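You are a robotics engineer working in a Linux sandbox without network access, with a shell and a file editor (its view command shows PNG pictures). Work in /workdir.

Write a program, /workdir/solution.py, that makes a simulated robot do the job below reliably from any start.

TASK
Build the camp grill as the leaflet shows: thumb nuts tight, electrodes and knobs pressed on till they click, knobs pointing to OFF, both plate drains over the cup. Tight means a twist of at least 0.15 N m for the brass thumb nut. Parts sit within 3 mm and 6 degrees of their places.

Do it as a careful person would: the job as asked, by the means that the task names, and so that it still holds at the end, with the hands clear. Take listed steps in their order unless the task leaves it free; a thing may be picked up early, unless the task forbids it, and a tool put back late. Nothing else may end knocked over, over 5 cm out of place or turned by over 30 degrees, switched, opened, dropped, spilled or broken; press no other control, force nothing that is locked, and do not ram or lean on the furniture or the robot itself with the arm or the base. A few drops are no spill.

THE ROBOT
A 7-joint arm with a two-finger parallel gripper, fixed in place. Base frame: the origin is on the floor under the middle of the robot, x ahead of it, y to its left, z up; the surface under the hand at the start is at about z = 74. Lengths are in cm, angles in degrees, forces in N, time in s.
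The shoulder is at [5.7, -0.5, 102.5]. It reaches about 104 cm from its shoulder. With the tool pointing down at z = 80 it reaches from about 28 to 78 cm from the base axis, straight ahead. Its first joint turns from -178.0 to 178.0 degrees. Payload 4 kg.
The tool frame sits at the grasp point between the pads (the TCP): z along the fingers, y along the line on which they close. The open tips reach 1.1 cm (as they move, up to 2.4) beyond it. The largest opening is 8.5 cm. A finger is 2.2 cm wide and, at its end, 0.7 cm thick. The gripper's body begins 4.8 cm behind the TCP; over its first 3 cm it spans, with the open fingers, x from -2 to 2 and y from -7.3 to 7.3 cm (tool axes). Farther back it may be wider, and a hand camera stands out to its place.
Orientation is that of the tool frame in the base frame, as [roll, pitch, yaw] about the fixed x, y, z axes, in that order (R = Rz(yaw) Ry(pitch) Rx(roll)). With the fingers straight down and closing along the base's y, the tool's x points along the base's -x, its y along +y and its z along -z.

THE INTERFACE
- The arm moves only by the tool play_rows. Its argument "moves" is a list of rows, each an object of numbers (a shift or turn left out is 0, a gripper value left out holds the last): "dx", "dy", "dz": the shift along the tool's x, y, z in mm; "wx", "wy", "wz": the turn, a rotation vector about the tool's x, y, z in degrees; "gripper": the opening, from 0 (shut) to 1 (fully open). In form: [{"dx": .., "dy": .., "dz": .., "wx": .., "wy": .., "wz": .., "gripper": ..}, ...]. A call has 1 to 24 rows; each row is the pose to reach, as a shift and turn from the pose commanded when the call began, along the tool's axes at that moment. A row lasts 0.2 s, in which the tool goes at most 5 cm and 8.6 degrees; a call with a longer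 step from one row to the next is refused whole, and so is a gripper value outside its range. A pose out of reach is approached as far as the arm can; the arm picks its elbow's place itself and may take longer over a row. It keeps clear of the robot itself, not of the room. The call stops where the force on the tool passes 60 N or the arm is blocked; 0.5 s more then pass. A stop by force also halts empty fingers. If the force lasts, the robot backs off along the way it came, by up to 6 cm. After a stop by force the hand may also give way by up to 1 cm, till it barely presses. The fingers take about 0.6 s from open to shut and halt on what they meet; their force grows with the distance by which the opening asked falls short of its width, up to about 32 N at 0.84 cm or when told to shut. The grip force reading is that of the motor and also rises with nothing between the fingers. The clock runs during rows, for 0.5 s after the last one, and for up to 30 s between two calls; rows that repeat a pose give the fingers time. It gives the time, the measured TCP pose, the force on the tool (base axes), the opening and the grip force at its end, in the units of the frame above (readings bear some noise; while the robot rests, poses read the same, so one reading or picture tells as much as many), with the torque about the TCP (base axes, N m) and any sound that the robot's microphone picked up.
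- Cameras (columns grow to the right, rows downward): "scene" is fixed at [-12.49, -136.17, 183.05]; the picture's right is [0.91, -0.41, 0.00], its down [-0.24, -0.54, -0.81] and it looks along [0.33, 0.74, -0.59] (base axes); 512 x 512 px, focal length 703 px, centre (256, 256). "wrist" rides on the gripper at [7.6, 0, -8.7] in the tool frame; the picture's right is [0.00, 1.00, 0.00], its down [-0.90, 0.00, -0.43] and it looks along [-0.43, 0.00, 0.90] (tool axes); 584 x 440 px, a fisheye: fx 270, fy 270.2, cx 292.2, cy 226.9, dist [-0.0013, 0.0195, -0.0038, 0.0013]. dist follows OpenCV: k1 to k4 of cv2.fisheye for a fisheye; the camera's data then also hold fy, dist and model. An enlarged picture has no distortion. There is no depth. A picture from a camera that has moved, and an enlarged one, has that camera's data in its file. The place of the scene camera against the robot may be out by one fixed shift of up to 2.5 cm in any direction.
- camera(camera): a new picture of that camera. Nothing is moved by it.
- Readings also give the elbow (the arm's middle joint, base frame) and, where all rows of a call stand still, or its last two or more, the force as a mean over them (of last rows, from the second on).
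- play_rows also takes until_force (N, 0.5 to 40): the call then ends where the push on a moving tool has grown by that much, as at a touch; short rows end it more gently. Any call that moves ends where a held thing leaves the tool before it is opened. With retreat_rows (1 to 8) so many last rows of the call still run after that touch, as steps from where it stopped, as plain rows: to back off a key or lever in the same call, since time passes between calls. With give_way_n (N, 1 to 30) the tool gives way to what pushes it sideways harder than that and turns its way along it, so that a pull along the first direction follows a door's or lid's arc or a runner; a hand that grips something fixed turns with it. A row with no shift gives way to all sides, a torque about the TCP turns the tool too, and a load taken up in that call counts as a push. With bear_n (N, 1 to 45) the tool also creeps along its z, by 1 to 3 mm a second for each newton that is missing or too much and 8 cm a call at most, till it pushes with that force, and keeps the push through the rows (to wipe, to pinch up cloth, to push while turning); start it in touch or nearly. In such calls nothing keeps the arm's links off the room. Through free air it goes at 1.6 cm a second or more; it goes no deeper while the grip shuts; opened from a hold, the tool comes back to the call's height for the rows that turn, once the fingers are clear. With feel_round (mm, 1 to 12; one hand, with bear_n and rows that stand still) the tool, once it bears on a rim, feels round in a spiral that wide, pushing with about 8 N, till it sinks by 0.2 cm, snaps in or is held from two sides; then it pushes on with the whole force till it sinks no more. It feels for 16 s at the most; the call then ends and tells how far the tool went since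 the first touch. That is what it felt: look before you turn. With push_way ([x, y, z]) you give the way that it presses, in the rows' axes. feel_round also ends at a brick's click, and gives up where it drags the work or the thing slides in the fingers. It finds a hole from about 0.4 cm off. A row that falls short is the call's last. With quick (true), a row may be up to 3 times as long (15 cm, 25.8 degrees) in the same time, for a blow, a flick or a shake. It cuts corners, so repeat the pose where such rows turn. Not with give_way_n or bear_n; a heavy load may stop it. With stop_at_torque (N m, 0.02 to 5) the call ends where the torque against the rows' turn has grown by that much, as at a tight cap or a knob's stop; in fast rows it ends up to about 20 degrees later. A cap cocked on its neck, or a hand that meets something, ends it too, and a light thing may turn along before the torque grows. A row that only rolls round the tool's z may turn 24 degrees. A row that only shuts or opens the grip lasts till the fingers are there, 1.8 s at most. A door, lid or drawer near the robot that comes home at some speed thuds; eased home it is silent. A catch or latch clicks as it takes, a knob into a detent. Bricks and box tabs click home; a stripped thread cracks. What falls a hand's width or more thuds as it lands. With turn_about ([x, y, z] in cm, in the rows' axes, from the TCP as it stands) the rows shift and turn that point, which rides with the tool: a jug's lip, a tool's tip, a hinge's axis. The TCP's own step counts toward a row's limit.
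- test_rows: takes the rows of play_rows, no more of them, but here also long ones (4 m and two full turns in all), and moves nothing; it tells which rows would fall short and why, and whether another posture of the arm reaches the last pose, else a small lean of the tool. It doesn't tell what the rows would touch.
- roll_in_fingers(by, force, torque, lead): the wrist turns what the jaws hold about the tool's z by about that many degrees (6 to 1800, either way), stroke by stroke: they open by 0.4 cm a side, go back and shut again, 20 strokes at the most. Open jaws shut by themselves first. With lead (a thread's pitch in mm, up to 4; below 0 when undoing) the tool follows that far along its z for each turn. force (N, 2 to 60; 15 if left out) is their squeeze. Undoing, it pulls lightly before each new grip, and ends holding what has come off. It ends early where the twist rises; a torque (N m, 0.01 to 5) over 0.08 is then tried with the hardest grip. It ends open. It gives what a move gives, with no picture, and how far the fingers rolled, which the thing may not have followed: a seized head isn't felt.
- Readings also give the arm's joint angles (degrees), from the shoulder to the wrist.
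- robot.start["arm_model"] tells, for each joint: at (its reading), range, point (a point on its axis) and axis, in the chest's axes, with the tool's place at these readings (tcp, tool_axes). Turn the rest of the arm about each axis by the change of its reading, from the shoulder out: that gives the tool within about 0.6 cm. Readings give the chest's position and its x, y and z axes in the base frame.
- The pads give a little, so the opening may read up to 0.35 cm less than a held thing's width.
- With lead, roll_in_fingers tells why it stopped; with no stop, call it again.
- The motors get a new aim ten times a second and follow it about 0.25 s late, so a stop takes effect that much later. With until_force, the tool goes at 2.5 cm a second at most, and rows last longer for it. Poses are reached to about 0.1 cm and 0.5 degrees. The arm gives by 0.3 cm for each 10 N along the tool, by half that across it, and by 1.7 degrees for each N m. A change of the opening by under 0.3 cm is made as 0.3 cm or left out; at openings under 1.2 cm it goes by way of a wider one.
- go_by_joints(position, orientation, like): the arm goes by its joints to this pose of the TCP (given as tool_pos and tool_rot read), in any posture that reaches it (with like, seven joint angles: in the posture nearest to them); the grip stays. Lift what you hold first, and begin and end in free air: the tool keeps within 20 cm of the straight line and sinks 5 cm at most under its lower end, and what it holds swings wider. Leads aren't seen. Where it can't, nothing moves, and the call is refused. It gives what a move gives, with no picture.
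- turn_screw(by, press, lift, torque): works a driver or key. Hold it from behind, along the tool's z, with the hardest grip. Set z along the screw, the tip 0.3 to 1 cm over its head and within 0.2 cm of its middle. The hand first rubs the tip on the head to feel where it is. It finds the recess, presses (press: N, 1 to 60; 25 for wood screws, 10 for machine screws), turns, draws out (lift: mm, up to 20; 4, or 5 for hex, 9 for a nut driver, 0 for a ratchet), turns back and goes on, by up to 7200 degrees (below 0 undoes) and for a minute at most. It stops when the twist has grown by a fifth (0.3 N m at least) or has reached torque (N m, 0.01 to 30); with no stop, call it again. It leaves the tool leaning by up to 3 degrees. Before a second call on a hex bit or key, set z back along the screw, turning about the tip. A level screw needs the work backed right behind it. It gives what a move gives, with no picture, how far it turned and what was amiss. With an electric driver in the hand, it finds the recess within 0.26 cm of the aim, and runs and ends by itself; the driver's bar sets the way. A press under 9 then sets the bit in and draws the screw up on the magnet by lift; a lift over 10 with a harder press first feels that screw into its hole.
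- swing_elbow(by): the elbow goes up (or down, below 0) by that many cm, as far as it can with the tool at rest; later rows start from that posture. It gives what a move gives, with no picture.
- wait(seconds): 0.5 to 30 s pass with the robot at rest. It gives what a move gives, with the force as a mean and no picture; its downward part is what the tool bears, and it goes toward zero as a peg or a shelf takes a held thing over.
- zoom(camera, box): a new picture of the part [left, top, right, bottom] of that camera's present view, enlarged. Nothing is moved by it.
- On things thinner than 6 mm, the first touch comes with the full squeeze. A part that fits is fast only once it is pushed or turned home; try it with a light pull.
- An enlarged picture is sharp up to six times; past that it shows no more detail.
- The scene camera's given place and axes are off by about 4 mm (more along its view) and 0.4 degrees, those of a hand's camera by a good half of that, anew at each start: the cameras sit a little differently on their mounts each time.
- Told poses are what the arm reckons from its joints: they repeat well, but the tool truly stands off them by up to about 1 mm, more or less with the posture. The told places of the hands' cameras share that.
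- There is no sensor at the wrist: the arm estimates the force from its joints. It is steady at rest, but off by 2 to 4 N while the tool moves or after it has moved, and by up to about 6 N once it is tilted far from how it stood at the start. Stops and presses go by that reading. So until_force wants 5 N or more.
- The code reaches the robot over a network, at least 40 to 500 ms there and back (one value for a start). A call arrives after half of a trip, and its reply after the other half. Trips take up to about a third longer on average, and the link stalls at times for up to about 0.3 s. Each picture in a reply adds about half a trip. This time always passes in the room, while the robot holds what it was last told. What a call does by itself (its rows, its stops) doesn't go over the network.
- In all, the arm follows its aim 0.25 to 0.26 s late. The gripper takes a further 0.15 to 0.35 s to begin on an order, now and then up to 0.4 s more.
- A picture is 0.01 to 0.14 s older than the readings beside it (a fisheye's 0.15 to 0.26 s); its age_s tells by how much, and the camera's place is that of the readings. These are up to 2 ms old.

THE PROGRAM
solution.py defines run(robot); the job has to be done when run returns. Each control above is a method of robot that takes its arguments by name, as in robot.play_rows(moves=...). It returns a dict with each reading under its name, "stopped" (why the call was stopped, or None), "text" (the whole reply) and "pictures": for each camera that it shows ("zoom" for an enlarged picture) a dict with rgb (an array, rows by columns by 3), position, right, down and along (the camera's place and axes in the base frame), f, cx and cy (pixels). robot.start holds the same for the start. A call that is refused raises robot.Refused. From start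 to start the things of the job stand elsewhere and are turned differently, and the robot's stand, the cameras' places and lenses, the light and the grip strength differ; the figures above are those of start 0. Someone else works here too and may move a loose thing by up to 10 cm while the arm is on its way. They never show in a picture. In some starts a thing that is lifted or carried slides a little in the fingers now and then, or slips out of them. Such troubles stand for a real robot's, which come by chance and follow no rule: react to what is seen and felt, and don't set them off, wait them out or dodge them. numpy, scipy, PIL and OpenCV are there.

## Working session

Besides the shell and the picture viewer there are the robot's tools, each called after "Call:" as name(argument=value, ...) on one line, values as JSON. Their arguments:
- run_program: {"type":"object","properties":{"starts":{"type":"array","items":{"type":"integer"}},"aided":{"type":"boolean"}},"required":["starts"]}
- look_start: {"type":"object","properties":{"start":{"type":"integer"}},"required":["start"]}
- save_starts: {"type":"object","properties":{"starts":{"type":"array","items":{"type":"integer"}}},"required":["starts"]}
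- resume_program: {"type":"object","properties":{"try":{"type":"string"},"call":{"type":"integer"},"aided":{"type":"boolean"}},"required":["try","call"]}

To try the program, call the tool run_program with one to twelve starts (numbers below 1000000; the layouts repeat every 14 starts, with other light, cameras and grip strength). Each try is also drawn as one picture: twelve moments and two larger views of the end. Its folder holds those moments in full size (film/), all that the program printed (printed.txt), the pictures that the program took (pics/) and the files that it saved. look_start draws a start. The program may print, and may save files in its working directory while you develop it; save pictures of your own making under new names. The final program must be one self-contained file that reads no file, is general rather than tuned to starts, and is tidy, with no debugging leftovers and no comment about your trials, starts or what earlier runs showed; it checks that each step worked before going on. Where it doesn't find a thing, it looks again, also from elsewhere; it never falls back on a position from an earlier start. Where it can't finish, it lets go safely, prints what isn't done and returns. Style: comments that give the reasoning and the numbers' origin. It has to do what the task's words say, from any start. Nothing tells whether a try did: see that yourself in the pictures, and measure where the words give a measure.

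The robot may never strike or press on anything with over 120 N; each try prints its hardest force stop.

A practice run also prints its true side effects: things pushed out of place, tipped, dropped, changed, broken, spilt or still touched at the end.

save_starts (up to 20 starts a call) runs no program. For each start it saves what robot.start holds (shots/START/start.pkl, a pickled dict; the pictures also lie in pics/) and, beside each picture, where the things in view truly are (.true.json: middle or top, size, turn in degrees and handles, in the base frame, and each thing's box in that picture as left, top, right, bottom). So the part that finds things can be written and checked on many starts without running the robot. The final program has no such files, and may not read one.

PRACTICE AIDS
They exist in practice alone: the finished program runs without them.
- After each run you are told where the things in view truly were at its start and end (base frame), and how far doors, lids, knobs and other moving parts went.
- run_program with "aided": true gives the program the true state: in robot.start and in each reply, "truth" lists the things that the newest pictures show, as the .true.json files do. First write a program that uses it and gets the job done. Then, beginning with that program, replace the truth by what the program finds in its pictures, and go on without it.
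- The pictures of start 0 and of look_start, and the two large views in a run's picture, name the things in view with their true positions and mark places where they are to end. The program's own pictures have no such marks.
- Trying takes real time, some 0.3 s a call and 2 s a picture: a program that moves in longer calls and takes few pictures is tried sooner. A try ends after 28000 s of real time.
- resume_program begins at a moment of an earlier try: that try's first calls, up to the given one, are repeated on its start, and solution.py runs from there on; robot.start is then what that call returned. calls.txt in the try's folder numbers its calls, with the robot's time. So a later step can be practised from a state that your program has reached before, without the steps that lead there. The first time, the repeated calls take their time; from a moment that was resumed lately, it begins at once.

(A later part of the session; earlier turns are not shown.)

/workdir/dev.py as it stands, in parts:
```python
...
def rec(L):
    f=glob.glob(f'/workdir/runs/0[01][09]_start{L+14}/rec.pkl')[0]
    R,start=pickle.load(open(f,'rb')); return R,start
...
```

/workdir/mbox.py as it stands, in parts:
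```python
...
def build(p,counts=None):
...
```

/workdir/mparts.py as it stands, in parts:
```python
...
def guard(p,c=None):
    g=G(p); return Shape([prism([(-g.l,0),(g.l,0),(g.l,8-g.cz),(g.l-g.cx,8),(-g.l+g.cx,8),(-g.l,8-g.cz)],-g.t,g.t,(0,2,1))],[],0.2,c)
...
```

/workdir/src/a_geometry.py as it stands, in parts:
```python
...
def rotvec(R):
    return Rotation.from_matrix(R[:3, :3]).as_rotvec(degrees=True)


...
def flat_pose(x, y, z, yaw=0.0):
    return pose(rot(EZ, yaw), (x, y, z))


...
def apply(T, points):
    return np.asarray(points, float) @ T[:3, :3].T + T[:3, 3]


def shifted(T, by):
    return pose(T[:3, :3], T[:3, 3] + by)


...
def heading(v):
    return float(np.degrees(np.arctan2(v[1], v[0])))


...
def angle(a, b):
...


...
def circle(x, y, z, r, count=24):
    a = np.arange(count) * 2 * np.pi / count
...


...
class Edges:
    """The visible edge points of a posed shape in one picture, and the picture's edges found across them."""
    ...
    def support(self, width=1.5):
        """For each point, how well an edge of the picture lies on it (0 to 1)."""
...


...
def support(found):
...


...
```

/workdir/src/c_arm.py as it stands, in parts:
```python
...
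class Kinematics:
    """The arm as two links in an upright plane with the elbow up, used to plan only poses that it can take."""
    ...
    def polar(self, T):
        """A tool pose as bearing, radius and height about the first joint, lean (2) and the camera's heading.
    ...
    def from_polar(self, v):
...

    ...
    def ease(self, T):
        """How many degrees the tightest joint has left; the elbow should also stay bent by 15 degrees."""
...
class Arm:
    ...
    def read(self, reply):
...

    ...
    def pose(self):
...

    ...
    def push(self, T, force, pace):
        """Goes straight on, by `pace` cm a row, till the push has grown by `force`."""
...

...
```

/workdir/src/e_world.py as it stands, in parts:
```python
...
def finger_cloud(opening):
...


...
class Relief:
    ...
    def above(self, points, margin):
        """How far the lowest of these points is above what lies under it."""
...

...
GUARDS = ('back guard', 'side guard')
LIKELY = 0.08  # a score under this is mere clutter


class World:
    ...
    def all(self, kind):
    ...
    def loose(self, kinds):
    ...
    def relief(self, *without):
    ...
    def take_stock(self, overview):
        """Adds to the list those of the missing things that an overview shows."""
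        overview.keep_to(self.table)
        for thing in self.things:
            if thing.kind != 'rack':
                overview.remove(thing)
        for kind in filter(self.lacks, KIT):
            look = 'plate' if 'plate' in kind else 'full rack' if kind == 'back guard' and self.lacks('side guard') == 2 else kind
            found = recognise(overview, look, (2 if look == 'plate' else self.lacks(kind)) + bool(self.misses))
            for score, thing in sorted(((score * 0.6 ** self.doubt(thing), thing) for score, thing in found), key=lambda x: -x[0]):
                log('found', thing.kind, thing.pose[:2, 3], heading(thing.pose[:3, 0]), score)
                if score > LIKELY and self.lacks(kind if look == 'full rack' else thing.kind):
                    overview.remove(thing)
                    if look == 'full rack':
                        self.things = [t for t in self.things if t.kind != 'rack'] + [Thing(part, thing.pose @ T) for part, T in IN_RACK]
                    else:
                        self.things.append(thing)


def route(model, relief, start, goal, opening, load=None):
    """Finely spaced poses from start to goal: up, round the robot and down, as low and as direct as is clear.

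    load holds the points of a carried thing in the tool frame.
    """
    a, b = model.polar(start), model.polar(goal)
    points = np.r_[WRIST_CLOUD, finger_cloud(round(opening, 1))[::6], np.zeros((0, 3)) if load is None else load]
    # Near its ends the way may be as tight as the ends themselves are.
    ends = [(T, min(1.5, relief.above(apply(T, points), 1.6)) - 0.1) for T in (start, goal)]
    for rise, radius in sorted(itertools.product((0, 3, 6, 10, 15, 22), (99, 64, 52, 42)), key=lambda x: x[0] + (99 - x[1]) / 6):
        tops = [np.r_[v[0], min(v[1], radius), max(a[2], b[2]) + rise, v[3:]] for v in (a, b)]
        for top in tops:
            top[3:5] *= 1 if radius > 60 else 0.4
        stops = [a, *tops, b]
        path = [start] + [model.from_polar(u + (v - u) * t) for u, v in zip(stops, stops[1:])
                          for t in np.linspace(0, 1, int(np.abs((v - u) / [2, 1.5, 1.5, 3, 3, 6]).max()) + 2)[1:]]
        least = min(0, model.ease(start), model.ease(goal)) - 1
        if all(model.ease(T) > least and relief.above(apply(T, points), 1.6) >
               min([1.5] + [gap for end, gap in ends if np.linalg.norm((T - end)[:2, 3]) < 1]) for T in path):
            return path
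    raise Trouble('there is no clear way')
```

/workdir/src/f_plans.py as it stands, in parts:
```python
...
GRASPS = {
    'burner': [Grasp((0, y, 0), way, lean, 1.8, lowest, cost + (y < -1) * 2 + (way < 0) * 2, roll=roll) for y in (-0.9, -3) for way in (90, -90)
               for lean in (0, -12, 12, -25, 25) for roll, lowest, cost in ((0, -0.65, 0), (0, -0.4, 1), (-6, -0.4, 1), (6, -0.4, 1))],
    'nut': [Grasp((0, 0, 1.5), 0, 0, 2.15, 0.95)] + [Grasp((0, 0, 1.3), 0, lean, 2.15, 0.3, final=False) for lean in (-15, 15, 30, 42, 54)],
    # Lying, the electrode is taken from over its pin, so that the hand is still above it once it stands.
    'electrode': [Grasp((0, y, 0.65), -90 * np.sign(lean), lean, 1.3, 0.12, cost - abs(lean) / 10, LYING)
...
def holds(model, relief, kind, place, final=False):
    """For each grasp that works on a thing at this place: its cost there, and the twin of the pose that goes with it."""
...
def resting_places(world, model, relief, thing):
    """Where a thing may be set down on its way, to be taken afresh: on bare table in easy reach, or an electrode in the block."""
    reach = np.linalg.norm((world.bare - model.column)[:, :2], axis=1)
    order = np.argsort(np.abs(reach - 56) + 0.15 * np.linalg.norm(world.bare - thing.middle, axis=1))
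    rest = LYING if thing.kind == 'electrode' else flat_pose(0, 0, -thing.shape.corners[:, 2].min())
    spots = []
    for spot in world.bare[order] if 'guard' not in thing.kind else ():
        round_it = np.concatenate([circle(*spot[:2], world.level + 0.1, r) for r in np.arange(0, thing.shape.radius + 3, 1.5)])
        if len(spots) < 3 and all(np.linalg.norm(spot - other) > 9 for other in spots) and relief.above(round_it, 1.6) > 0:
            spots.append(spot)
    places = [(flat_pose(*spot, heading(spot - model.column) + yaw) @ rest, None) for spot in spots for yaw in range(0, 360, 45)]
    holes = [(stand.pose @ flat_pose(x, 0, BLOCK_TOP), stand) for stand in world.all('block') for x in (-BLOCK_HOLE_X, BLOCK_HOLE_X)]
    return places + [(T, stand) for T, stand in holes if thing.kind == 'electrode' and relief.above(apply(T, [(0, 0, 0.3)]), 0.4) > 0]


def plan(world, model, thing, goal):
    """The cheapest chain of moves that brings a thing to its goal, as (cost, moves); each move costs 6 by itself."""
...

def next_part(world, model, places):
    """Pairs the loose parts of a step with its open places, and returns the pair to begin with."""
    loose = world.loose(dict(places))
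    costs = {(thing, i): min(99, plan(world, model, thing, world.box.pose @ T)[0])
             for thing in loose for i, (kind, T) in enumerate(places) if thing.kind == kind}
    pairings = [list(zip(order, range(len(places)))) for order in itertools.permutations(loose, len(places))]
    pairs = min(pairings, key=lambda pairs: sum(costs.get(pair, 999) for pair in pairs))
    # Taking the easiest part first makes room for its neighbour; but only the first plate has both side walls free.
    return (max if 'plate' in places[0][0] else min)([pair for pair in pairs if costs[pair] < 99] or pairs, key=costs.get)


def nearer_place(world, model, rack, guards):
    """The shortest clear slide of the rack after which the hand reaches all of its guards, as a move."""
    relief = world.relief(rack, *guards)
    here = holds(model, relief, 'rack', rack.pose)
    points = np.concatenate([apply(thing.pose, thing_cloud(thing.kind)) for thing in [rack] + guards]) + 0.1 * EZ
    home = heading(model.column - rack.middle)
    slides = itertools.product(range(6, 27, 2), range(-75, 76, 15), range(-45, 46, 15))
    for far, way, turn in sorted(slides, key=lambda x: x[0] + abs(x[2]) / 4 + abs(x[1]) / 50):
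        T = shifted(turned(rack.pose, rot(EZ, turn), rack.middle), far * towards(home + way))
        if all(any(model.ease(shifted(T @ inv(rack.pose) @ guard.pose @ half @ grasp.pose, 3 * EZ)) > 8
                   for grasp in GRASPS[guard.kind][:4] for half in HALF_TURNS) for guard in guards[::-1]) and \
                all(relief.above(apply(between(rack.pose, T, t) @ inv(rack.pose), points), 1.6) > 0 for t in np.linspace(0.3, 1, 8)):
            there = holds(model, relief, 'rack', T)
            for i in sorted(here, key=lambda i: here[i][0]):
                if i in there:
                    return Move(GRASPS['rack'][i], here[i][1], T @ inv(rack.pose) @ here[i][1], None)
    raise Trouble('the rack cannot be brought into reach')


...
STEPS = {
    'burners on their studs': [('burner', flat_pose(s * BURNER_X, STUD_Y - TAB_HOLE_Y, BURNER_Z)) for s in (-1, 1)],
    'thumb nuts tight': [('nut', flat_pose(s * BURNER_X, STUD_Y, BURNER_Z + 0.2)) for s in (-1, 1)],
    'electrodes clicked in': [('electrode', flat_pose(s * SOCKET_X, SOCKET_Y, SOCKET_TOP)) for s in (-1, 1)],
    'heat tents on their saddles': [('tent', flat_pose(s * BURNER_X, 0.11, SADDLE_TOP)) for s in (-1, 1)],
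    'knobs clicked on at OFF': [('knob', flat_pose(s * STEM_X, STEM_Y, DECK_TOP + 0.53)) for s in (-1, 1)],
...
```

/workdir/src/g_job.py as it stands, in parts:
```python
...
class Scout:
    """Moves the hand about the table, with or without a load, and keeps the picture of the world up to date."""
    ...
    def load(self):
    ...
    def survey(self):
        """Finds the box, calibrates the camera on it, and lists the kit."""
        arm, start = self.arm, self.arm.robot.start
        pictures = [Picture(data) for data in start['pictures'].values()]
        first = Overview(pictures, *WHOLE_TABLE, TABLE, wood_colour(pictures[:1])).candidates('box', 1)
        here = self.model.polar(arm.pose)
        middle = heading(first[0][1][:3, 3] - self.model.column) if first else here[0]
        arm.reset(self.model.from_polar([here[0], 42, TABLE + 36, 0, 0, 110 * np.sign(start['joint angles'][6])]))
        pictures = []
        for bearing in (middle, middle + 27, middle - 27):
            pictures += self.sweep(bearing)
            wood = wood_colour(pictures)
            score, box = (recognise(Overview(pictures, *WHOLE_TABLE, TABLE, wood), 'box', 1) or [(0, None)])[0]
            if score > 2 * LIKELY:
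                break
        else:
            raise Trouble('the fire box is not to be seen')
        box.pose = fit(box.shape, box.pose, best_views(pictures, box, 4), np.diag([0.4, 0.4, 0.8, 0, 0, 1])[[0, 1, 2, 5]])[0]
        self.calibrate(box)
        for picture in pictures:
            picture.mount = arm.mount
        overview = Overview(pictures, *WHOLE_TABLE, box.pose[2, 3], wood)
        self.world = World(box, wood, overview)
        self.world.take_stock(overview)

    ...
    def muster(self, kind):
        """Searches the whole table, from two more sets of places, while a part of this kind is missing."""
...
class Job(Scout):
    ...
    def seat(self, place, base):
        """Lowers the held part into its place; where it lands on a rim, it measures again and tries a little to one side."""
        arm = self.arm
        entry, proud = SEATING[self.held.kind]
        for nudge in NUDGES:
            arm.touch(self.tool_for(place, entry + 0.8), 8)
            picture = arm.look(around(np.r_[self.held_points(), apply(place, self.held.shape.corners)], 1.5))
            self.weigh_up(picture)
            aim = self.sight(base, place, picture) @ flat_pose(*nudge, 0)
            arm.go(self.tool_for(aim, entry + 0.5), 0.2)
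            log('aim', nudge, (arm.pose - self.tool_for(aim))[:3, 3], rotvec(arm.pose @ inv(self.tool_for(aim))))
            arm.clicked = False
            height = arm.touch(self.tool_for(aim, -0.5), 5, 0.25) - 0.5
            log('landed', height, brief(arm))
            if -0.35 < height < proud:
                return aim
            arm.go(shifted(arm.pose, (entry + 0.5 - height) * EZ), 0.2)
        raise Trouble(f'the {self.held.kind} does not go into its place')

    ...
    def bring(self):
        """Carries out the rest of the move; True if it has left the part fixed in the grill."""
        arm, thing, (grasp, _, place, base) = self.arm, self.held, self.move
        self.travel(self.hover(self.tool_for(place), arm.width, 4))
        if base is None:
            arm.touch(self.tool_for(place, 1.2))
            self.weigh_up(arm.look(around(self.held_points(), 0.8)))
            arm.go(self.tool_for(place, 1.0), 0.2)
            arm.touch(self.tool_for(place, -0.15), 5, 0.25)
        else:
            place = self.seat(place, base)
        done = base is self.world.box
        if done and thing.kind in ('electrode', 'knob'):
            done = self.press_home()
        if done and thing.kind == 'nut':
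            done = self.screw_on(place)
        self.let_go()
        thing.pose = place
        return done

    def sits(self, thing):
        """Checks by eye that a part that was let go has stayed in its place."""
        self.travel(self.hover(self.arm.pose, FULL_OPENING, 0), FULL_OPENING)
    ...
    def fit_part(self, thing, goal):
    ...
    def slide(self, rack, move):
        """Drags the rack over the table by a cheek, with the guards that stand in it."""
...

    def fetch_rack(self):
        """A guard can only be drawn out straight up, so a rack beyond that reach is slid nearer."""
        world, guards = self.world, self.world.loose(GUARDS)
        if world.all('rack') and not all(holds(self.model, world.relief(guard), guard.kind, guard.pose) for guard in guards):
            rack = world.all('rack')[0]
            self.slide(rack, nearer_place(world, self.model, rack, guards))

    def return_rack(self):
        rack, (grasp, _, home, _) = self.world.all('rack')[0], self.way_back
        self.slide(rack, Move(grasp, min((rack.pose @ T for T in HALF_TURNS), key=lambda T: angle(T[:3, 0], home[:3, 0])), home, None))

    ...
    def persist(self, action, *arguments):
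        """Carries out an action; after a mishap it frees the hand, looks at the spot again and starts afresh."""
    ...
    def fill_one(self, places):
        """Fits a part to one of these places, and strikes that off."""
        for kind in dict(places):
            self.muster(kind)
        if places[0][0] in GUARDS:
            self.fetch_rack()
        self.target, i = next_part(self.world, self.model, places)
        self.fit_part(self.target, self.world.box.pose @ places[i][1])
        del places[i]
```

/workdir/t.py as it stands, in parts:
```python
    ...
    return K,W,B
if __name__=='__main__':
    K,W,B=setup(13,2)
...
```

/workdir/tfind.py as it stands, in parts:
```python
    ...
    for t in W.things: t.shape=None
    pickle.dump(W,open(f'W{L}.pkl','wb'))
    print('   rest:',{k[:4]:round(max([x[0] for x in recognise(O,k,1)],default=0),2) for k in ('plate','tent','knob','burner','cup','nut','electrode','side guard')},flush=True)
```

```bash
cd /workdir; python3 - <<'EOF'
p='src/e_world.py'; s=open(p).read()
s=s.replace('''LIKELY = 0.08  # a score under this is mere clutter
''','''# Under these scores, about a third of what the thing itself gets, a find is taken for clutter.
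LIKELY = collections.defaultdict(lambda: 0.18, {'full rack': 0.06, 'side guard': 0.25, 'back guard': 0.25, 'knob': 0.1, 'cup': 0.08, 'nut': 0.12,
                                                'electrode': 0.06})
''')
s=s.replace("if score > LIKELY and","if score > LIKELY[look] and")
open(p,'w').write(s)
p='src/g_job.py'; s=open(p).read()
s=s.replace("if score > 2 * LIKELY:","if score > LIKELY['box']:")
open(p,'w').write(s)
EOF
cat > tplan.py <<'EOF'
from dev import *
import time
def world(L):
    W=pickle.load(open(f'W{L}.pkl','rb'))
    for t in W.things: t.shape=SHAPES[t.kind]
    return W
if __name__=='__main__':
  for L in map(int,sys.argv[1:]):
    R,start=rec(L); K=Kinematics(start); W=world(L); t0=time.time(); B=W.box.pose; print(L,end=' ')
    for name,places in STEPS.items():
        places=list(places)
        if 'guards' in name:
            gs=W.loose(GUARDS); rack=W.all('rack')[0]
            if not all(holds(K,W.relief(g),g.kind,g.pose) for g in gs):
                try:
                    m=nearer_place(W,K,rack,gs); D=m.end@inv(m.start); print('RACK',(m.end-m.start)[:2,3],round(heading(D[:3,0])),end=' ')
                    for t in gs+[rack]: t.pose=D@t.pose
                except Trouble as e: print('[',e,']',end='')
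        while places:
            t,i=next_part(W,K,places); c,ch=plan(W,K,t,B@places[i][1])
            print(f'{t.kind[:3]} {c:.0f}:'+'>'.join(str(GRASPS[t.kind].index(m.grasp)) for m in ch) if ch else f'[{t.kind} FAIL here={len(holds(K,W.relief(t),t.kind,t.pose))}]',end=' ')
            t.pose=B@places.pop(i)[1]; t.placed=True
    print(round(time.time()-t0),flush=True)
EOF
export OMP_NUM_THREADS=1; python3 tfind.py 13 | head -1; (python3 tplan.py 0 1 2 3 4 5 6 > o1.txt 2>&1 &  python3 tplan.py 7 8 9 10 11 12 13 > o2.txt 2>&1; wait); cat o1.txt o2.txt
```

```text
13 box 0.44 lea 0.58 rib 0.55 fla 0.40 ful 0.21 ten 0.65 ten 0.54 kno 0.39 kno 0.38 bur 0.34 bur 0.33 cup 0.34 blo 0.44 nut 0.43 nut 0.36 ele 0.10 ele 0.08 [nut 0.3 -25][] 13.1
0 bur 6:0 bur 14:4 nut 6:0 nut 6:0 ele 16:9>3 ele 21:18>3 ten 9:0 ten 12:8 kno 8:0 kno 8:0 cup 8:0 rib 10:0 fla 8:0 sid 6:0 bac 7:0 sid 9:1 12
1 bur 7:0 bur 7:0 nut 6:0 nut 10:0 ele 20:4>0 [electrode FAIL here=9] ten 9:8 ten 10:0 kno 8:1 kno 15:2>0 cup 8:0 fla 9:6 rib 7:0 bac 6:0 sid 8:0 sid 8:1 10
2 bur 8:4 bur 9:4 nut 8:0 nut 9:0 ele 12:0 ele 14:1 ten 9:8 ten 10:18 kno 7:0 kno 8:0 cup 7:0 fla 6:0 rib 6:0 bac 7:0 sid 8:1 sid 8:1 7
3 bur 8:4 bur 9:20 nut 6:0 nut 6:0 ele 14:0 ele 16:4>3 ten 11:18 ten 12:18 kno 8:0 kno 8:0 cup 8:0 fla 12:10 rib 6:0 RACK [-2.318 -5.534] 30 bac 9:1 sid 12:2 sid 12:4 8
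4 bur 8:4 bur 8:4 nut 6:0 nut 6:0 ele 13:0 ele 13:1 ten 10:18 ten 11:18 kno 7:3 kno 8:0 cup 16:1 fla 10:0 rib 6:0 bac 8:0 sid 8:1 sid 10:2 8
5 bur 7:0 bur 7:0 nut 6:0 nut 17:4>0 ele 19:4>3 ele 21:6>3 ten 10:18 ten 10:18 kno 7:0 kno 8:1 cup 8:0 rib 10:5 fla 6:0 bac 8:1 sid 11:3 sid 15:1 11
6 bur 6:0 bur 6:0 nut 6:0 nut 15:3>0 ele 14:1 ele 16:4>3 ten 15:11 ten 9:8 kno 7:0 kno 7:0 cup 7:0 fla 17:25 rib 13:4 sid 6:0 sid 6:0 bac 6:0 15
7 bur 6:0 bur 9:8 nut 6:0 nut 14:2>0 ele 16:4>3 ele 18:6>3 ten 9:0 ten 10:18 kno 7:0 kno 9:0 cup 8:0 fla 14:10 rib 6:0 sid 6:0 bac 6:0 sid 6:0 12
8 bur 6:0 bur 6:0 nut 7:0 nut 16:3>0 ele 16:4>3 ele 18:6>3 ten 9:8 ten 10:18 kno 6:0 kno 11:0 cup 12:1 fla 6:0 rib 6:0 sid 6:0 bac 6:0 sid 7:0 11
9 bur 9:4 bur 9:0 nut 6:0 nut 7:0 ele 17:4>3 ele 18:5>3 ten 9:0 ten 10:16 kno 6:0 kno 9:1 cup 6:0 fla 7:0 rib 6:0 sid 8:1 bac 8:1 sid 9:1 9
10 bur 8:0 bur 15:6 nut 6:0 nut 14:2>0 ele 13:1 ele 19:7>3 ten 9:8 ten 9:16 kno 7:0 kno 8:0 cup 7:0 fla 7:0 rib 6:0 bac 6:0 sid 6:0 sid 8:1 12
11 bur 7:0 bur 14:2 nut 6:0 nut 6:0 ele 18:4>3 ele 18:4>0 ten 9:0 ten 10:18 kno 8:4 kno 8:0 cup 19:9>0 fla 7:5 rib 6:0 bac 8:1 sid 10:1 sid 10:3 11
12 bur 8:4 bur 10:6 nut 6:0 nut 6:0 ele 17:4>3 ele 18:10>3 ten 10:18 ten 13:18 kno 7:3 kno 8:0 cup 11:0 fla 12:3 rib 6:0 RACK [-4.12  -6.858] 30 bac 10:3 sid 11:3 [side guard FAIL here=2] 10
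13 bur 6:0 bur 11:21 nut 15:3>0 nut 18:4>0 ele 12:0 ele 19:9>3 ten 10:0 ten 10:18 kno 6:3 kno 6:0 cup 8:0 rib 10:1 fla 7:5 bac 6:0 sid 6:0 sid 9:1 11
```

```bash
cd /workdir; cat > t.py <<'EOF'
from tplan import *
def setup(L,upto):
    R,start=rec(L); K=Kinematics(start); W=world(L); B=W.box.pose
    for pl in list(STEPS.values())[:upto]:
        for kind,T in pl:
            t=W.loose([kind])[0]; t.pose=B@T; t.placed=True
    return K,W,B
if __name__=='__main__':
    K,W,B=setup(1,2)
    for t in W.all('electrode'):
        rel=W.relief(t); print(t.middle,{i:round(v[0],1) for i,v in holds(K,rel,t.kind,t.pose).items()},len(resting_places(W,K,rel,t)))
        print([ (np.round(p[:2,3]).tolist(),list(holds(K,rel,t.kind,p))) for p,b in resting_places(W,K,rel,t)[::3]+resting_places(W,K,rel,t)[-2:]])
    for k,T in list(STEPS.values())[2]: print({i:round(v[0],1) for i,v in holds(K,rel,k,B@T,True).items()})
    K,W,B=setup(12,7)
    for k,T in list(STEPS.values())[7]: print({i:round(v[0],1) for i,v in holds(K,W.relief(),k,B@T,True).items()})
    gs=W.loose(GUARDS); rack=W.all('rack')[0]; m=nearer_place(W,K,rack,gs); D=m.end@inv(m.start)
    for t in gs+[rack]: t.pose=D@t.pose
    for t in gs: print(t.middle,{i:round(v[0],1) for i,v in holds(K,W.relief(t),t.kind,t.pose).items()})
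EOF
python3 t.py
```

```text
[48.954 13.366 74.448] {4: np.float64(0.2), 5: np.float64(1.0), 6: np.float64(1.0), 7: np.float64(1.7), 8: np.float64(4.7), 9: np.float64(0.4), 10: np.float64(1.1), 11: np.float64(1.1), 17: np.float64(1.9), 18: np.float64(1.9), 19: np.float64(2.0), 20: np.float64(2.0)} 26
[([50.0, 6.0], [2, 4, 5, 6, 7, 8, 9, 10, 11, 12, 13, 17, 18, 19, 20]), ([50.0, 6.0], [1, 4, 5, 6, 7, 8, 9, 10, 11, 12, 17, 18, 19, 20]), ([50.0, 6.0], [1, 4, 5, 6, 17, 18]), ([-4.0, 64.0], [0, 1, 2, 3, 4, 5, 6, 9, 10, 11, 12, 13, 17, 18, 19, 20]), ([-4.0, 64.0], [4, 6, 7, 8, 9, 10, 11, 17, 18, 19, 20]), ([-4.0, 64.0], [4, 5, 6, 7, 8, 9, 10, 11, 17, 18, 19, 20]), ([84.0, 10.0], [11, 12]), ([84.0, 10.0], [7, 8]), ([69.0, 2.0], [14, 15, 16]), ([69.0, 2.0], [14, 15, 16]), ([72.0, 5.0], [14, 15, 16])]
[72.74  29.013 74.448] {2: np.float64(0.7), 5: np.float64(2.5), 11: np.float64(2.4), 12: np.float64(1.7), 13: np.float64(2.3), 17: np.float64(2.0), 18: np.float64(3.7), 19: np.float64(3.6), 20: np.float64(1.9)} 26
[([50.0, 4.0], [0, 1, 2, 4, 5, 6, 7, 8, 9, 10, 11, 12, 13, 17, 18, 19, 20]), ([50.0, 4.0], [1, 4, 5, 6, 7, 8, 9, 10, 11, 12, 17, 18, 19, 20]), ([50.0, 4.0], [1, 4, 5, 6, 17, 18]), ([-4.0, 64.0], [0, 1, 2, 3, 4, 5, 6, 9, 10, 11, 12, 13, 17, 18, 19, 20]), ([-4.0, 64.0], [4, 6, 7, 8, 9, 10, 11, 17, 18, 19, 20]), ([-4.0, 64.0], [4, 5, 6, 7, 8, 9, 10, 11, 17, 18, 19, 20]), ([80.0, 28.0], [11, 12]), ([80.0, 28.0], [7, 8]), ([69.0, 2.0], [14, 15, 16]), ([69.0, 2.0], [14, 15, 16]), ([72.0, 5.0], [14, 15, 16])]
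{0: np.float64(6.7), 3: np.float64(5.0), 14: np.float64(0.0), 15: np.float64(2.2), 16: np.float64(4.7)}
{14: np.float64(0.0), 15: np.float64(0.6), 16: np.float64(1.8)}
{0: np.float64(0.2), 1: np.float64(1.2), 2: np.float64(1.2), 3: np.float64(2.2), 4: np.float64(2.9)}
{0: np.float64(0.1), 1: np.float64(1.1), 2: np.float64(1.1), 3: np.float64(2.2), 4: np.float64(2.8)}
{0: np.float64(0.0), 1: np.float64(2.1), 2: np.float64(1.0)}
[46.291 62.987 78.508] {1: np.float64(3.3), 2: np.float64(3.5), 3: np.float64(2.2), 4: np.float64(2.8)}
[45.923 66.468 78.508] {3: np.float64(2.5), 4: np.float64(2.9)}
[45.554 69.948 78.508] {3: np.float64(6.1), 4: np.float64(3.8)}
```

View /workdir/pics/mapB.png

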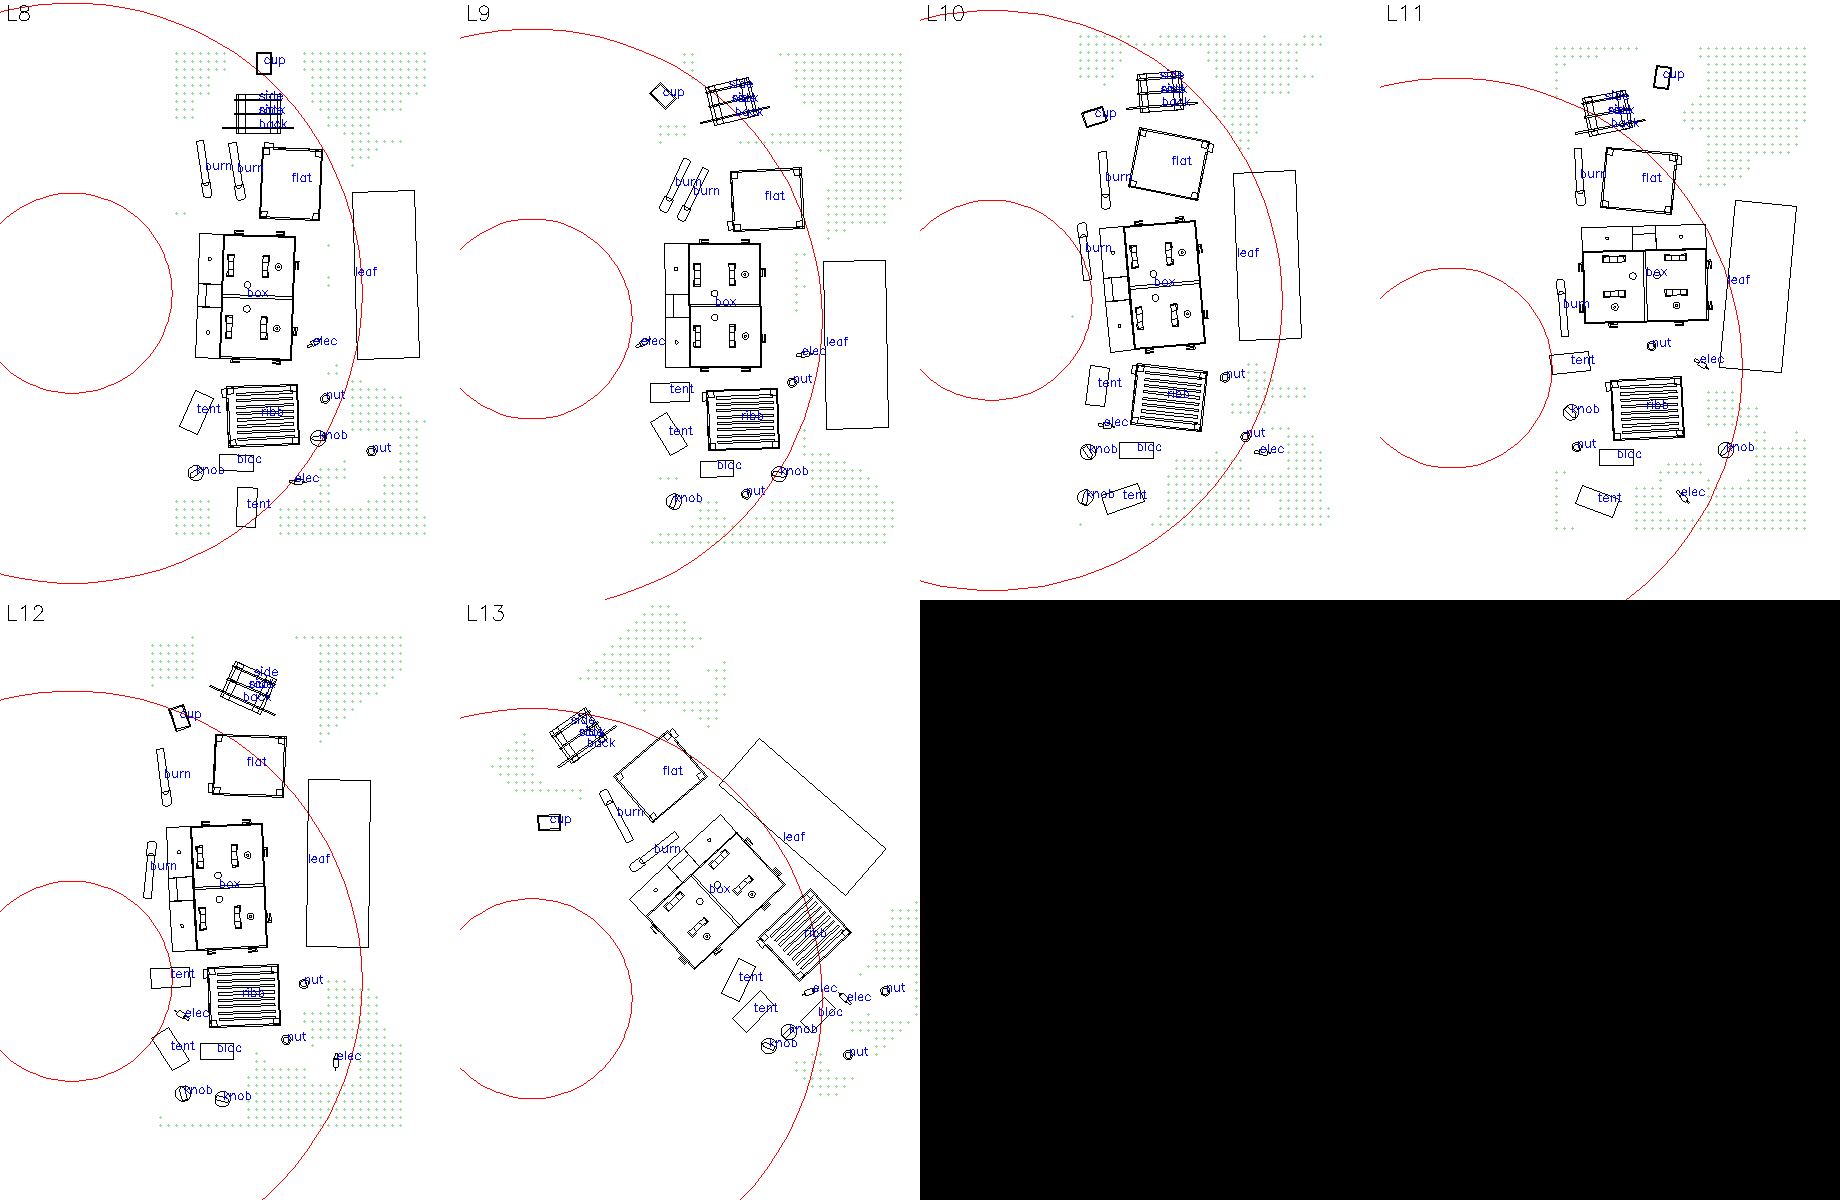

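```bash
cd /workdir; python3 - <<'EOF'
from dev import *
for i in range(4):
    g=GRASPS['electrode'][i]; print(i, apply(g.pose,finger_cloud(round(g.gap,1)))[:,2].min(), angle(g.pose[:3,2],-EZ), apply(g.pose,WRIST_CLOUD)[:,2].min())
p='src/f_plans.py'; s=open(p).read()
s=s.replace('''    holes = [(stand.pose @ flat_pose(x, 0, BLOCK_TOP), stand) for stand in world.all('block') for x in (-BLOCK_HOLE_X, BLOCK_HOLE_X)]
''','''    # Slanting pads reach a little below the electrode's shoulder, so it is left to sink the last bit by itself.
    holes = [(stand.pose @ flat_pose(x, 0, BLOCK_TOP + 0.4), stand) for stand in world.all('block') for x in (-BLOCK_HOLE_X, BLOCK_HOLE_X)]
''')
s=s.replace("relief.above(apply(T, [(0, 0, 0.3)]), 0.4) > 0]","relief.above(T[None, :3, 3], 0.4) > 0]")
a=s.index("def next_part("); b=s.index("def nearer_place(")
s=s[:a]+'''def pair_up(world, model, places):
    """Pairs the loose parts of a step with its open places, as (cost, part, index of the place); 99 stands for no way."""
    loose = world.loose(dict(places))
    costs = {(thing, i): min(99, plan(world, model, thing, world.box.pose @ T)[0])
             for thing in loose for i, (kind, T) in enumerate(places) if thing.kind == kind}
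    pairings = [[(costs.get((thing, i), 999), thing, i) for i, thing in enumerate(order)] for order in itertools.permutations(loose, len(places))]
    return sorted(min(pairings, key=lambda pairs: sum(pair[0] for pair in pairs)), key=lambda pair: pair[0])


'''+s[b:]
s=s.replace("GRASPS[guard.kind][:4]","GRASPS[guard.kind][:3]")
open(p,'w').write(s)
p='src/g_job.py'; s=open(p).read()
a=s.index("    def fetch_rack("); b=s.index("    def return_rack(")
s=s[:a]+s[b:]
a=s.index("        for kind in dict(places):\n            self.muster")
s=s[:a]+'''        world, kinds = self.world, dict(places)
        for kind in kinds:
            self.muster(kind)
        pairs = pair_up(world, self.model, places)
        # A guard can only be drawn out straight up, so a rack beyond that reach is slid nearer.
        if pairs[-1][0] >= 99 and places[0][0] in GUARDS and world.all('rack'):
            self.target = rack = world.all('rack')[0]
            self.slide(rack, nearer_place(world, self.model, rack, world.loose(GUARDS)))
            pairs = pair_up(world, self.model, places)
        # Taking the easiest part first makes room for its neighbour; but only the first plate has both side walls free.
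        _, self.target, i = pairs[-1] if 'flat plate' in kinds and pairs[-1][0] < 99 else pairs[0]
        self.fit_part(self.target, world.box.pose @ places[i][1])
        del places[i]
'''
s=s.replace('''        thing.pose = place
        return done
''','''        thing.pose = place
        if base and base.kind == 'block':
            thing.pose = shifted(place, (base.pose[2, 3] + BLOCK_TOP - place[2, 3]) * EZ)
        return done
''')
open(p,'w').write(s)
p='tplan.py'; s=open(p).read()
s=s.replace("if not all(holds(K,W.relief(g),g.kind,g.pose) for g in gs):","if pair_up(W,K,places)[-1][0]>=99:")
s=s.replace("t,i=next_part(W,K,places);","ps=pair_up(W,K,places); _,t,i=ps[-1] if 'flat plate' in dict(places) and ps[-1][0]<99 else ps[0];")
open(p,'w').write(s)
EOF
export OMP_NUM_THREADS=1; (python3 tplan.py 1 3 > o1.txt 2>&1 &  python3 tplan.py 12 13 > o2.txt 2>&1; wait); cat o1.txt o2.txt
```

```text
0 -0.3683633626949576 50.0 3.5709850895575013
1 -0.3299905566550436 54.99999999999999 2.6157154568307694
2 -0.44082497637075635 40.00000000000001 1.959756491755643
3 -0.3723887934800274 32.99999999999999 3.6398592405680974
1 bur 7:0 bur 7:0 nut 6:0 nut 10:0 ele 20:4>0>14 ele 20:2>3 ten 9:8 ten 10:0 kno 8:1 kno 15:2>0 cup 8:0 fla 9:6 rib 7:0 bac 6:0 sid 8:0 sid 8:1 11
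3 bur 8:4 bur 9:20 nut 6:0 nut 6:0 ele 14:0 ele 16:4>3 ten 11:18 ten 12:18 kno 8:0 kno 8:0 cup 8:0 fla 12:10 rib 6:0 RACK [ -5.41  -12.913] 0 bac 6:0 sid 7:0 sid 12:1 10
12 bur 8:4 bur 10:6 nut 6:0 nut 6:0 ele 17:4>3 ele 18:10>3 ten 10:18 ten 13:18 kno 7:3 kno 8:0 cup 11:0 fla 12:3 rib 6:0 RACK [ -9.27 -15.43] 0 bac 6:0 sid 7:0 sid 12:1 11
13 bur 6:0 bur 11:21 nut 15:3>0 nut 18:4>0 ele 12:0 ele 18:1>14 ten 10:0 ten 10:18 kno 6:3 kno 6:0 cup 8:0 rib 10:1 fla 7:5 bac 6:0 sid 6:0 sid 9:1 12
```

```bash
cd /workdir; python3 - <<'EOF'
p='src/f_plans.py'; s=open(p).read()
s=s.replace("BLOCK_TOP + 0.4)","BLOCK_TOP + 0.5)")
open(p,'w').write(s)
p='src/g_job.py'; s=open(p).read()
s=s.replace("            if -0.35 < height < proud:","            if height < proud and (height > -0.35 or base.kind == 'block'):")
open(p,'w').write(s)
EOF
cat > probe_part.py <<'EOF'


# ---- dev harness
import pickle, traceback, time
class Proxy:
    def __init__(s,r): s.r=r; s.n=0; s.start=r.start; s.Refused=r.Refused
    def __getattr__(s,k):
        f=getattr(s.r,k)
        def g(**a):
            s.n+=1; r=f(**a)
            if k not in('zoom','camera'): open('replies.txt','a').write(f"[{s.n}] {k} {len(a.get('moves',()))} { {x:y for x,y in a.items() if x not in ('moves','position','like','orientation')} } {line(r)}\n")
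            return r
        return g
P=None
def fmt(x):
    if isinstance(x,(float,np.floating)): return f'{x:.2f}'
    if isinstance(x,(tuple,list,np.ndarray)): return '('+' '.join(fmt(y) for y in x)+')'
    return str(x)
def log(*a):
    t=f'[{P.n}] '+' '.join(map(fmt,a)); open('log.txt','a').write(t+'\n')
    if a[0]=='TROUBLE': print(t[:90],flush=True)
def line(r):
    extra=[l[:110].replace('the force on the tool changed by as much as was asked; the commanded pose now lies on the row','F') for l in r['text'].split('\n') if not l.split(':')[0] in ('clock','tool_pos','tool_rot','ft_force','ft_torque','grip_width','gripper_force','joint angles','elbow','chest position','chest axes','mean force') and not l.startswith('joints allow')]
    return ' '.join(map(fmt,(r['clock'],r['tool_pos'],r['tool_rot'],'F',r['ft_force'],'T',r['ft_torque'],'w',r['grip_width'],'J',np.round(r['joint angles']).astype(int),extra)))
def brief(arm):
    r=arm.reply; return ' '.join(map(fmt,('t',r['clock'],'z',r['tool_pos'][2],'F',r['ft_force'],'Tz',r['ft_torque'][2],'w',r['grip_width'],'heard'*('heard' in r['text']),'S'*bool(r['stopped']))))
_fit=fit; LAST={}
def fit(shape,T,pictures,*a,**k):
    r=_fit(shape,T,pictures,*a,**k)
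    if len(pictures)<3 and all(p.dist is None for p in pictures):
        name=[n for n,s in SHAPES.items() if s is shape]
        for p in pictures:
            LAST[P.n]=LAST.get(P.n,0)+1
            if LAST[P.n]>8: continue
            im=(255*(p.rgb/255.)**.7).astype(np.uint8)[...,::-1].copy(); e=Edges(shape,r[0],p,0,5000,k.get('keep'))
            for (u,v),s in zip(e.pixels,e.support()): cv2.circle(im,(int(u*16),int(v*16)),12,(0,255,0) if s>.4 else (255,0,255),-1,cv2.LINE_AA,4)
            cv2.imwrite(f'o{P.n:04d}_{LAST[P.n]}_{(name+["x"])[0].replace(" ","")}.jpg',im)
    return r
_locate=Scout.locate
def locate(self,thing,T,pictures,freedom,pivot=None,*a,**k):
    r=_locate(self,thing,T,pictures,freedom,pivot,*a,**k)
    names={id(s):n for n,s in SHAPES.items()}
    pickle.dump((P.n,thing.kind,T,freedom,pivot,r,self.arm.pose,self.arm.width,[(p.told,p.mount,[(names.get(id(s)),B,g) for s,B,g in p.blockers]) for p in pictures]),open('fits.pkl','ab'))
    return r
Scout.locate=locate
_run=run
def run(robot):
    global P
    P=Proxy(robot); t0=time.time()
    for i,k in list(enumerate(STEPS)):
        if ONLY and i+2 not in ONLY: del STEPS[k]
    try: _run(P)
    except Exception: traceback.print_exc()
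    print('calls',P.n,'real',round(time.time()-t0),'cpu',round(time.process_time()))
EOF
cat > build.py <<'EOF'
import sys,glob,re
src=''.join(open(f).read() for f in sorted(glob.glob('/workdir/src/[a-z]_*.py')))
if sys.argv[1]=='dev':
    src+=open('/workdir/probe_part.py').read()+f'ONLY={[int(x) for x in sys.argv[2:]]}\n'
else:
    src=re.sub(r'^ *log\(.*\n','',src,flags=re.M)
compile(src,'solution.py','exec'); open('/workdir/solution.py','w').write(src); print(len(src.splitlines()),'lines')
EOF
python3 build.py dev; python3 -m pyflakes solution.py 2>&1 | head
```

```text
1852 lines
python3.13: No module named pyflakes
```

```bash
cd /workdir; cat > tfake.py <<'EOF'
from tplan import *
import dev
V='-v' in sys.argv
def fmt(x):
    if isinstance(x,(float,np.floating)): return f'{x:.1f}'
    if isinstance(x,(tuple,list,np.ndarray)): return '('+' '.join(fmt(y) for y in x)+')'
    return str(x)
dev.log=lambda *a: print(*map(fmt,a)) if V or a[0]=='TROUBLE' else None
dev.brief=lambda a:''
class Rob:
    class Refused(Exception): pass
class FakeArm(Arm):
    def __init__(s,start,job):
        s.model=Kinematics(start); s.offset=np.eye(4); s.told=s.model.from_polar([0,42,105,0,0,0]); s.width=3; s.holding=0; s.job=job; s.rows=0; s.pics=0; s.robot=Rob; s.worst=[]; s.clicked=False
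    def play(s,poses,opening=None,**o):
        assert len(poses)<=24,len(poses)
        for T in poses:
            assert np.linalg.norm((T-s.told)[:3,3])<5 and np.linalg.norm(rotvec(inv(s.told)@T))<(24 if s.job.held and s.job.held.kind=='nut' else 8.6)
            e=s.model.ease(T)
            if e<-3: s.worst.append((s.job.target.kind,round(e)))
            s.told=T
        s.rows+=len(poses)+2.5
        if opening is not None: s.width=opening if opening else s.job.move.grasp.width
        return {'stopped':None,'text':''}
    reply={'gripper_force':0}
    def touch(s,T,force=6,pace=.45):
        s.push(T,force,pace)
        if pace==.25 and s.job.move.base: s.told=shifted(T,.5*EZ); return .5
        return 0
    def raise_elbow(s): pass
    def look(s,points=None): s.pics+=1
class Fake(Job):
    def __init__(s,start,W):
        s.arm=FakeArm(start,s); s.model=s.arm.model; s.world=W; s.held=s.in_hand=s.move=s.target=s.way_back=None; s.sag=0
    def locate(s,thing,T,*a,**k): return T,1.0
    def press_home(s): return True
    def screw_on(s,p): return True
    def look_round(s,p): raise SystemError
for L in [int(x) for x in sys.argv[1:] if x[0]!='-']:
    R,start=rec(L); J=Fake(start,world(L)); t0=time.time()
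    try:
        for places in STEPS.values():
            places=list(places)
            while places: J.persist(J.fill_one,places)
        if J.way_back: J.persist(J.return_rack)
    except SystemError: print('failed at',J.target.kind)
    print(L,'robot s',round(J.arm.rows*.2),'pics',J.arm.pics,'tight',sorted(set(J.arm.worst)),'cpu',round(time.time()-t0),flush=True)
EOF
export OMP_NUM_THREADS=1; (python3 tfake.py 0 1 2 3 4 5 6 > o1.txt 2>&1 &  python3 tfake.py 7 8 9 10 11 12 13 > o2.txt 2>&1; wait); cat o1.txt o2.txt
```

```text
0 robot s 478 pics 60 tight [] cpu 44
1 robot s 529 pics 62 tight [] cpu 48
2 robot s 443 pics 56 tight [] cpu 30
3 robot s 495 pics 60 tight [] cpu 36
TROUBLE there is no clear way 
failed at cup
4 robot s 299 pics 32 tight [] cpu 24
5 robot s 556 pics 62 tight [] cpu 44
6 robot s 481 pics 60 tight [] cpu 45
7 robot s 521 pics 62 tight [] cpu 44
8 robot s 527 pics 62 tight [] cpu 43
9 robot s 483 pics 60 tight [] cpu 35
10 robot s 492 pics 60 tight [] cpu 40
11 robot s 557 pics 62 tight [] cpu 40
12 robot s 528 pics 62 tight [] cpu 40
13 robot s 549 pics 62 tight [] cpu 44
```

```bash
cd /workdir; cat > t2.py <<'EOF'
from t import *
K,W,B=setup(4,5); t=W.all('cup')[0]; rel=W.relief(t)
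h=holds(K,rel,'cup',t.pose); print({i:round(v[0],1) for i,v in h.items()})
for i in h:
    T=h[i][1]@GRASPS['cup'][i].pose; print(i,K.polar(T),[round(K.ease(shifted(T,z*EZ))) for z in (0,3,7,10,14)], [round(W.relief().above(apply(shifted(T,z*EZ),np.r_[WRIST_CLOUD,finger_cloud(8.5)]),1.6),1) for z in (0,7)])
EOF
python3 t2.py; python3 tfake.py 4 -v | tail -5
```

```text
{1: np.float64(3.8), 3: np.float64(1.7)}
1 [ 62.861  79.201  77.866   0.604 -14.988   2.306] [13, 11, 6, 1, -99] [-1.5, 5.5]
3 [ 62.858  79.096  77.505   0.806 -19.984   2.309] [27, 26, 24, 21, 16] [-2.9, 4.1]
width 5.6 0
TROUBLE there is no clear way 
in hand (0.0 0.0 0.0) (-0.0 -0.0 0.0) 1.0 0.0
failed at cup
4 robot s 299 pics 32 tight [] cpu 26
```

```bash
cd /workdir; cat > t2.py <<'EOF'
import sys; sys.argv=['x']
from tfake import *
_r=dev.route
def rr(model,relief,start,goal,opening,load=None):
    try: return _r(model,relief,start,goal,opening,load)
    except Trouble:
        a,b=model.polar(start),model.polar(goal); print(a,b,model.ease(start),model.ease(goal))
        points = np.r_[WRIST_CLOUD, finger_cloud(round(opening, 1))[::6],load]
        for rise in (0,3,6):
            tops = [np.r_[v[0], v[1], max(a[2], b[2]) + rise, v[3:]] for v in (a, b)]; stops=[a,*tops,b]
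            path=[model.from_polar(u + (v - u) * t) for u, v in zip(stops, stops[1:]) for t in np.linspace(0, 1, 8)]
            print([(round(model.ease(T)),round(relief.above(apply(T,points),1.6),1)) for T in path])
        raise
dev.route=rr
R,start=rec(4); K,W,B=__import__('t').setup(4,5); J=Fake(start,W); J.fill_one(list(STEPS['drip cup in its recess']))
EOF
python3 t2.py 2>&1 | head -8
```

```text
[ 62.861  79.201  80.866   0.604 -14.988   2.306] [ 27.852  31.953  86.996  -7.034 -13.249 -27.964] 10.918029661867852 8.537124349373528
[(11, 3.0), (10, 3.9), (9, 4.8), (8, 5.6), (7, 6.5), (6, 7.4), (4, 8.3), (3, 9.1), (3, 9.1), (37, 0.5), (57, 0.5), (57, 6.4), (43, 4.9), (31, 1.6), (19, 1.6), (9, 1.6), (9, 1.6), (9, 1.6), (9, 1.6), (9, 1.6), (9, 1.6), (9, 1.6), (9, 1.6), (9, 1.6)]
[(11, 3.0), (10, 4.3), (8, 5.6), (7, 6.9), (5, 8.2), (2, 9.5), (-1, 10.8), (-6, 12.1), (-6, 12.1), (35, 3.5), (55, 3.5), (59, 9.4), (45, 7.9), (33, 4.6), (22, 4.6), (11, 4.6), (11, 4.6), (11, 4.2), (11, 3.7), (10, 3.3), (10, 2.9), (9, 2.5), (9, 2.0), (9, 1.6)]
[(11, 3.0), (9, 4.7), (7, 6.5), (5, 8.2), (1, 9.9), (-4, 11.7), (-99, 13.4), (-99, 15.1), (-99, 15.1), (31, 6.5), (52, 6.5), (61, 12.4), (48, 10.9), (36, 7.6), (25, 7.6), (15, 7.6), (15, 7.6), (14, 6.7), (13, 5.9), (12, 5.0), (11, 4.2), (10, 3.3), (9, 2.5), (9, 1.6)]
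Traceback (most recent call last):
  File "/workdir/t2.py", line 15, in <module>
    R,start=rec(4); K,W,B=__import__('t').setup(4,5); J=Fake(start,W); J.fill_one(list(STEPS['drip cup in its recess']))
                                                                       ~~~~~~~~~~^^^^^^^^^^^^^^^^^^^^^^^^^^^^^^^^^^^^^^^
```

```bash
cd /workdir; python3 - <<'EOF'
p='src/e_world.py'; s=open(p).read()
s=s.replace('''    for rise, radius in sorted(itertools.product((0, 3, 6, 10, 15, 22), (99, 64, 52, 42)), key=lambda x: x[0] + (99 - x[1]) / 6):
''','''    far = max(a[1], b[1])
    radii = [far] + [r for r in (far - 3, 64, 52, 42) if 40 < r < far]
    for rise, radius in sorted(itertools.product((0, 1.5, 3, 6, 10, 15, 22), radii), key=lambda x: x[0] + (far - x[1]) / 2):
''')
s=s.replace("top[3:5] *= 1 if radius > 60 else 0.4","top[3:5] *= 1 if radius > min(60, far - 1) else 0.4")
open(p,'w').write(s)
EOF
python3 tfake.py 4; python3 build.py dev
```

```text
4 robot s 462 pics 56 tight [] cpu 34
1854 lines
```

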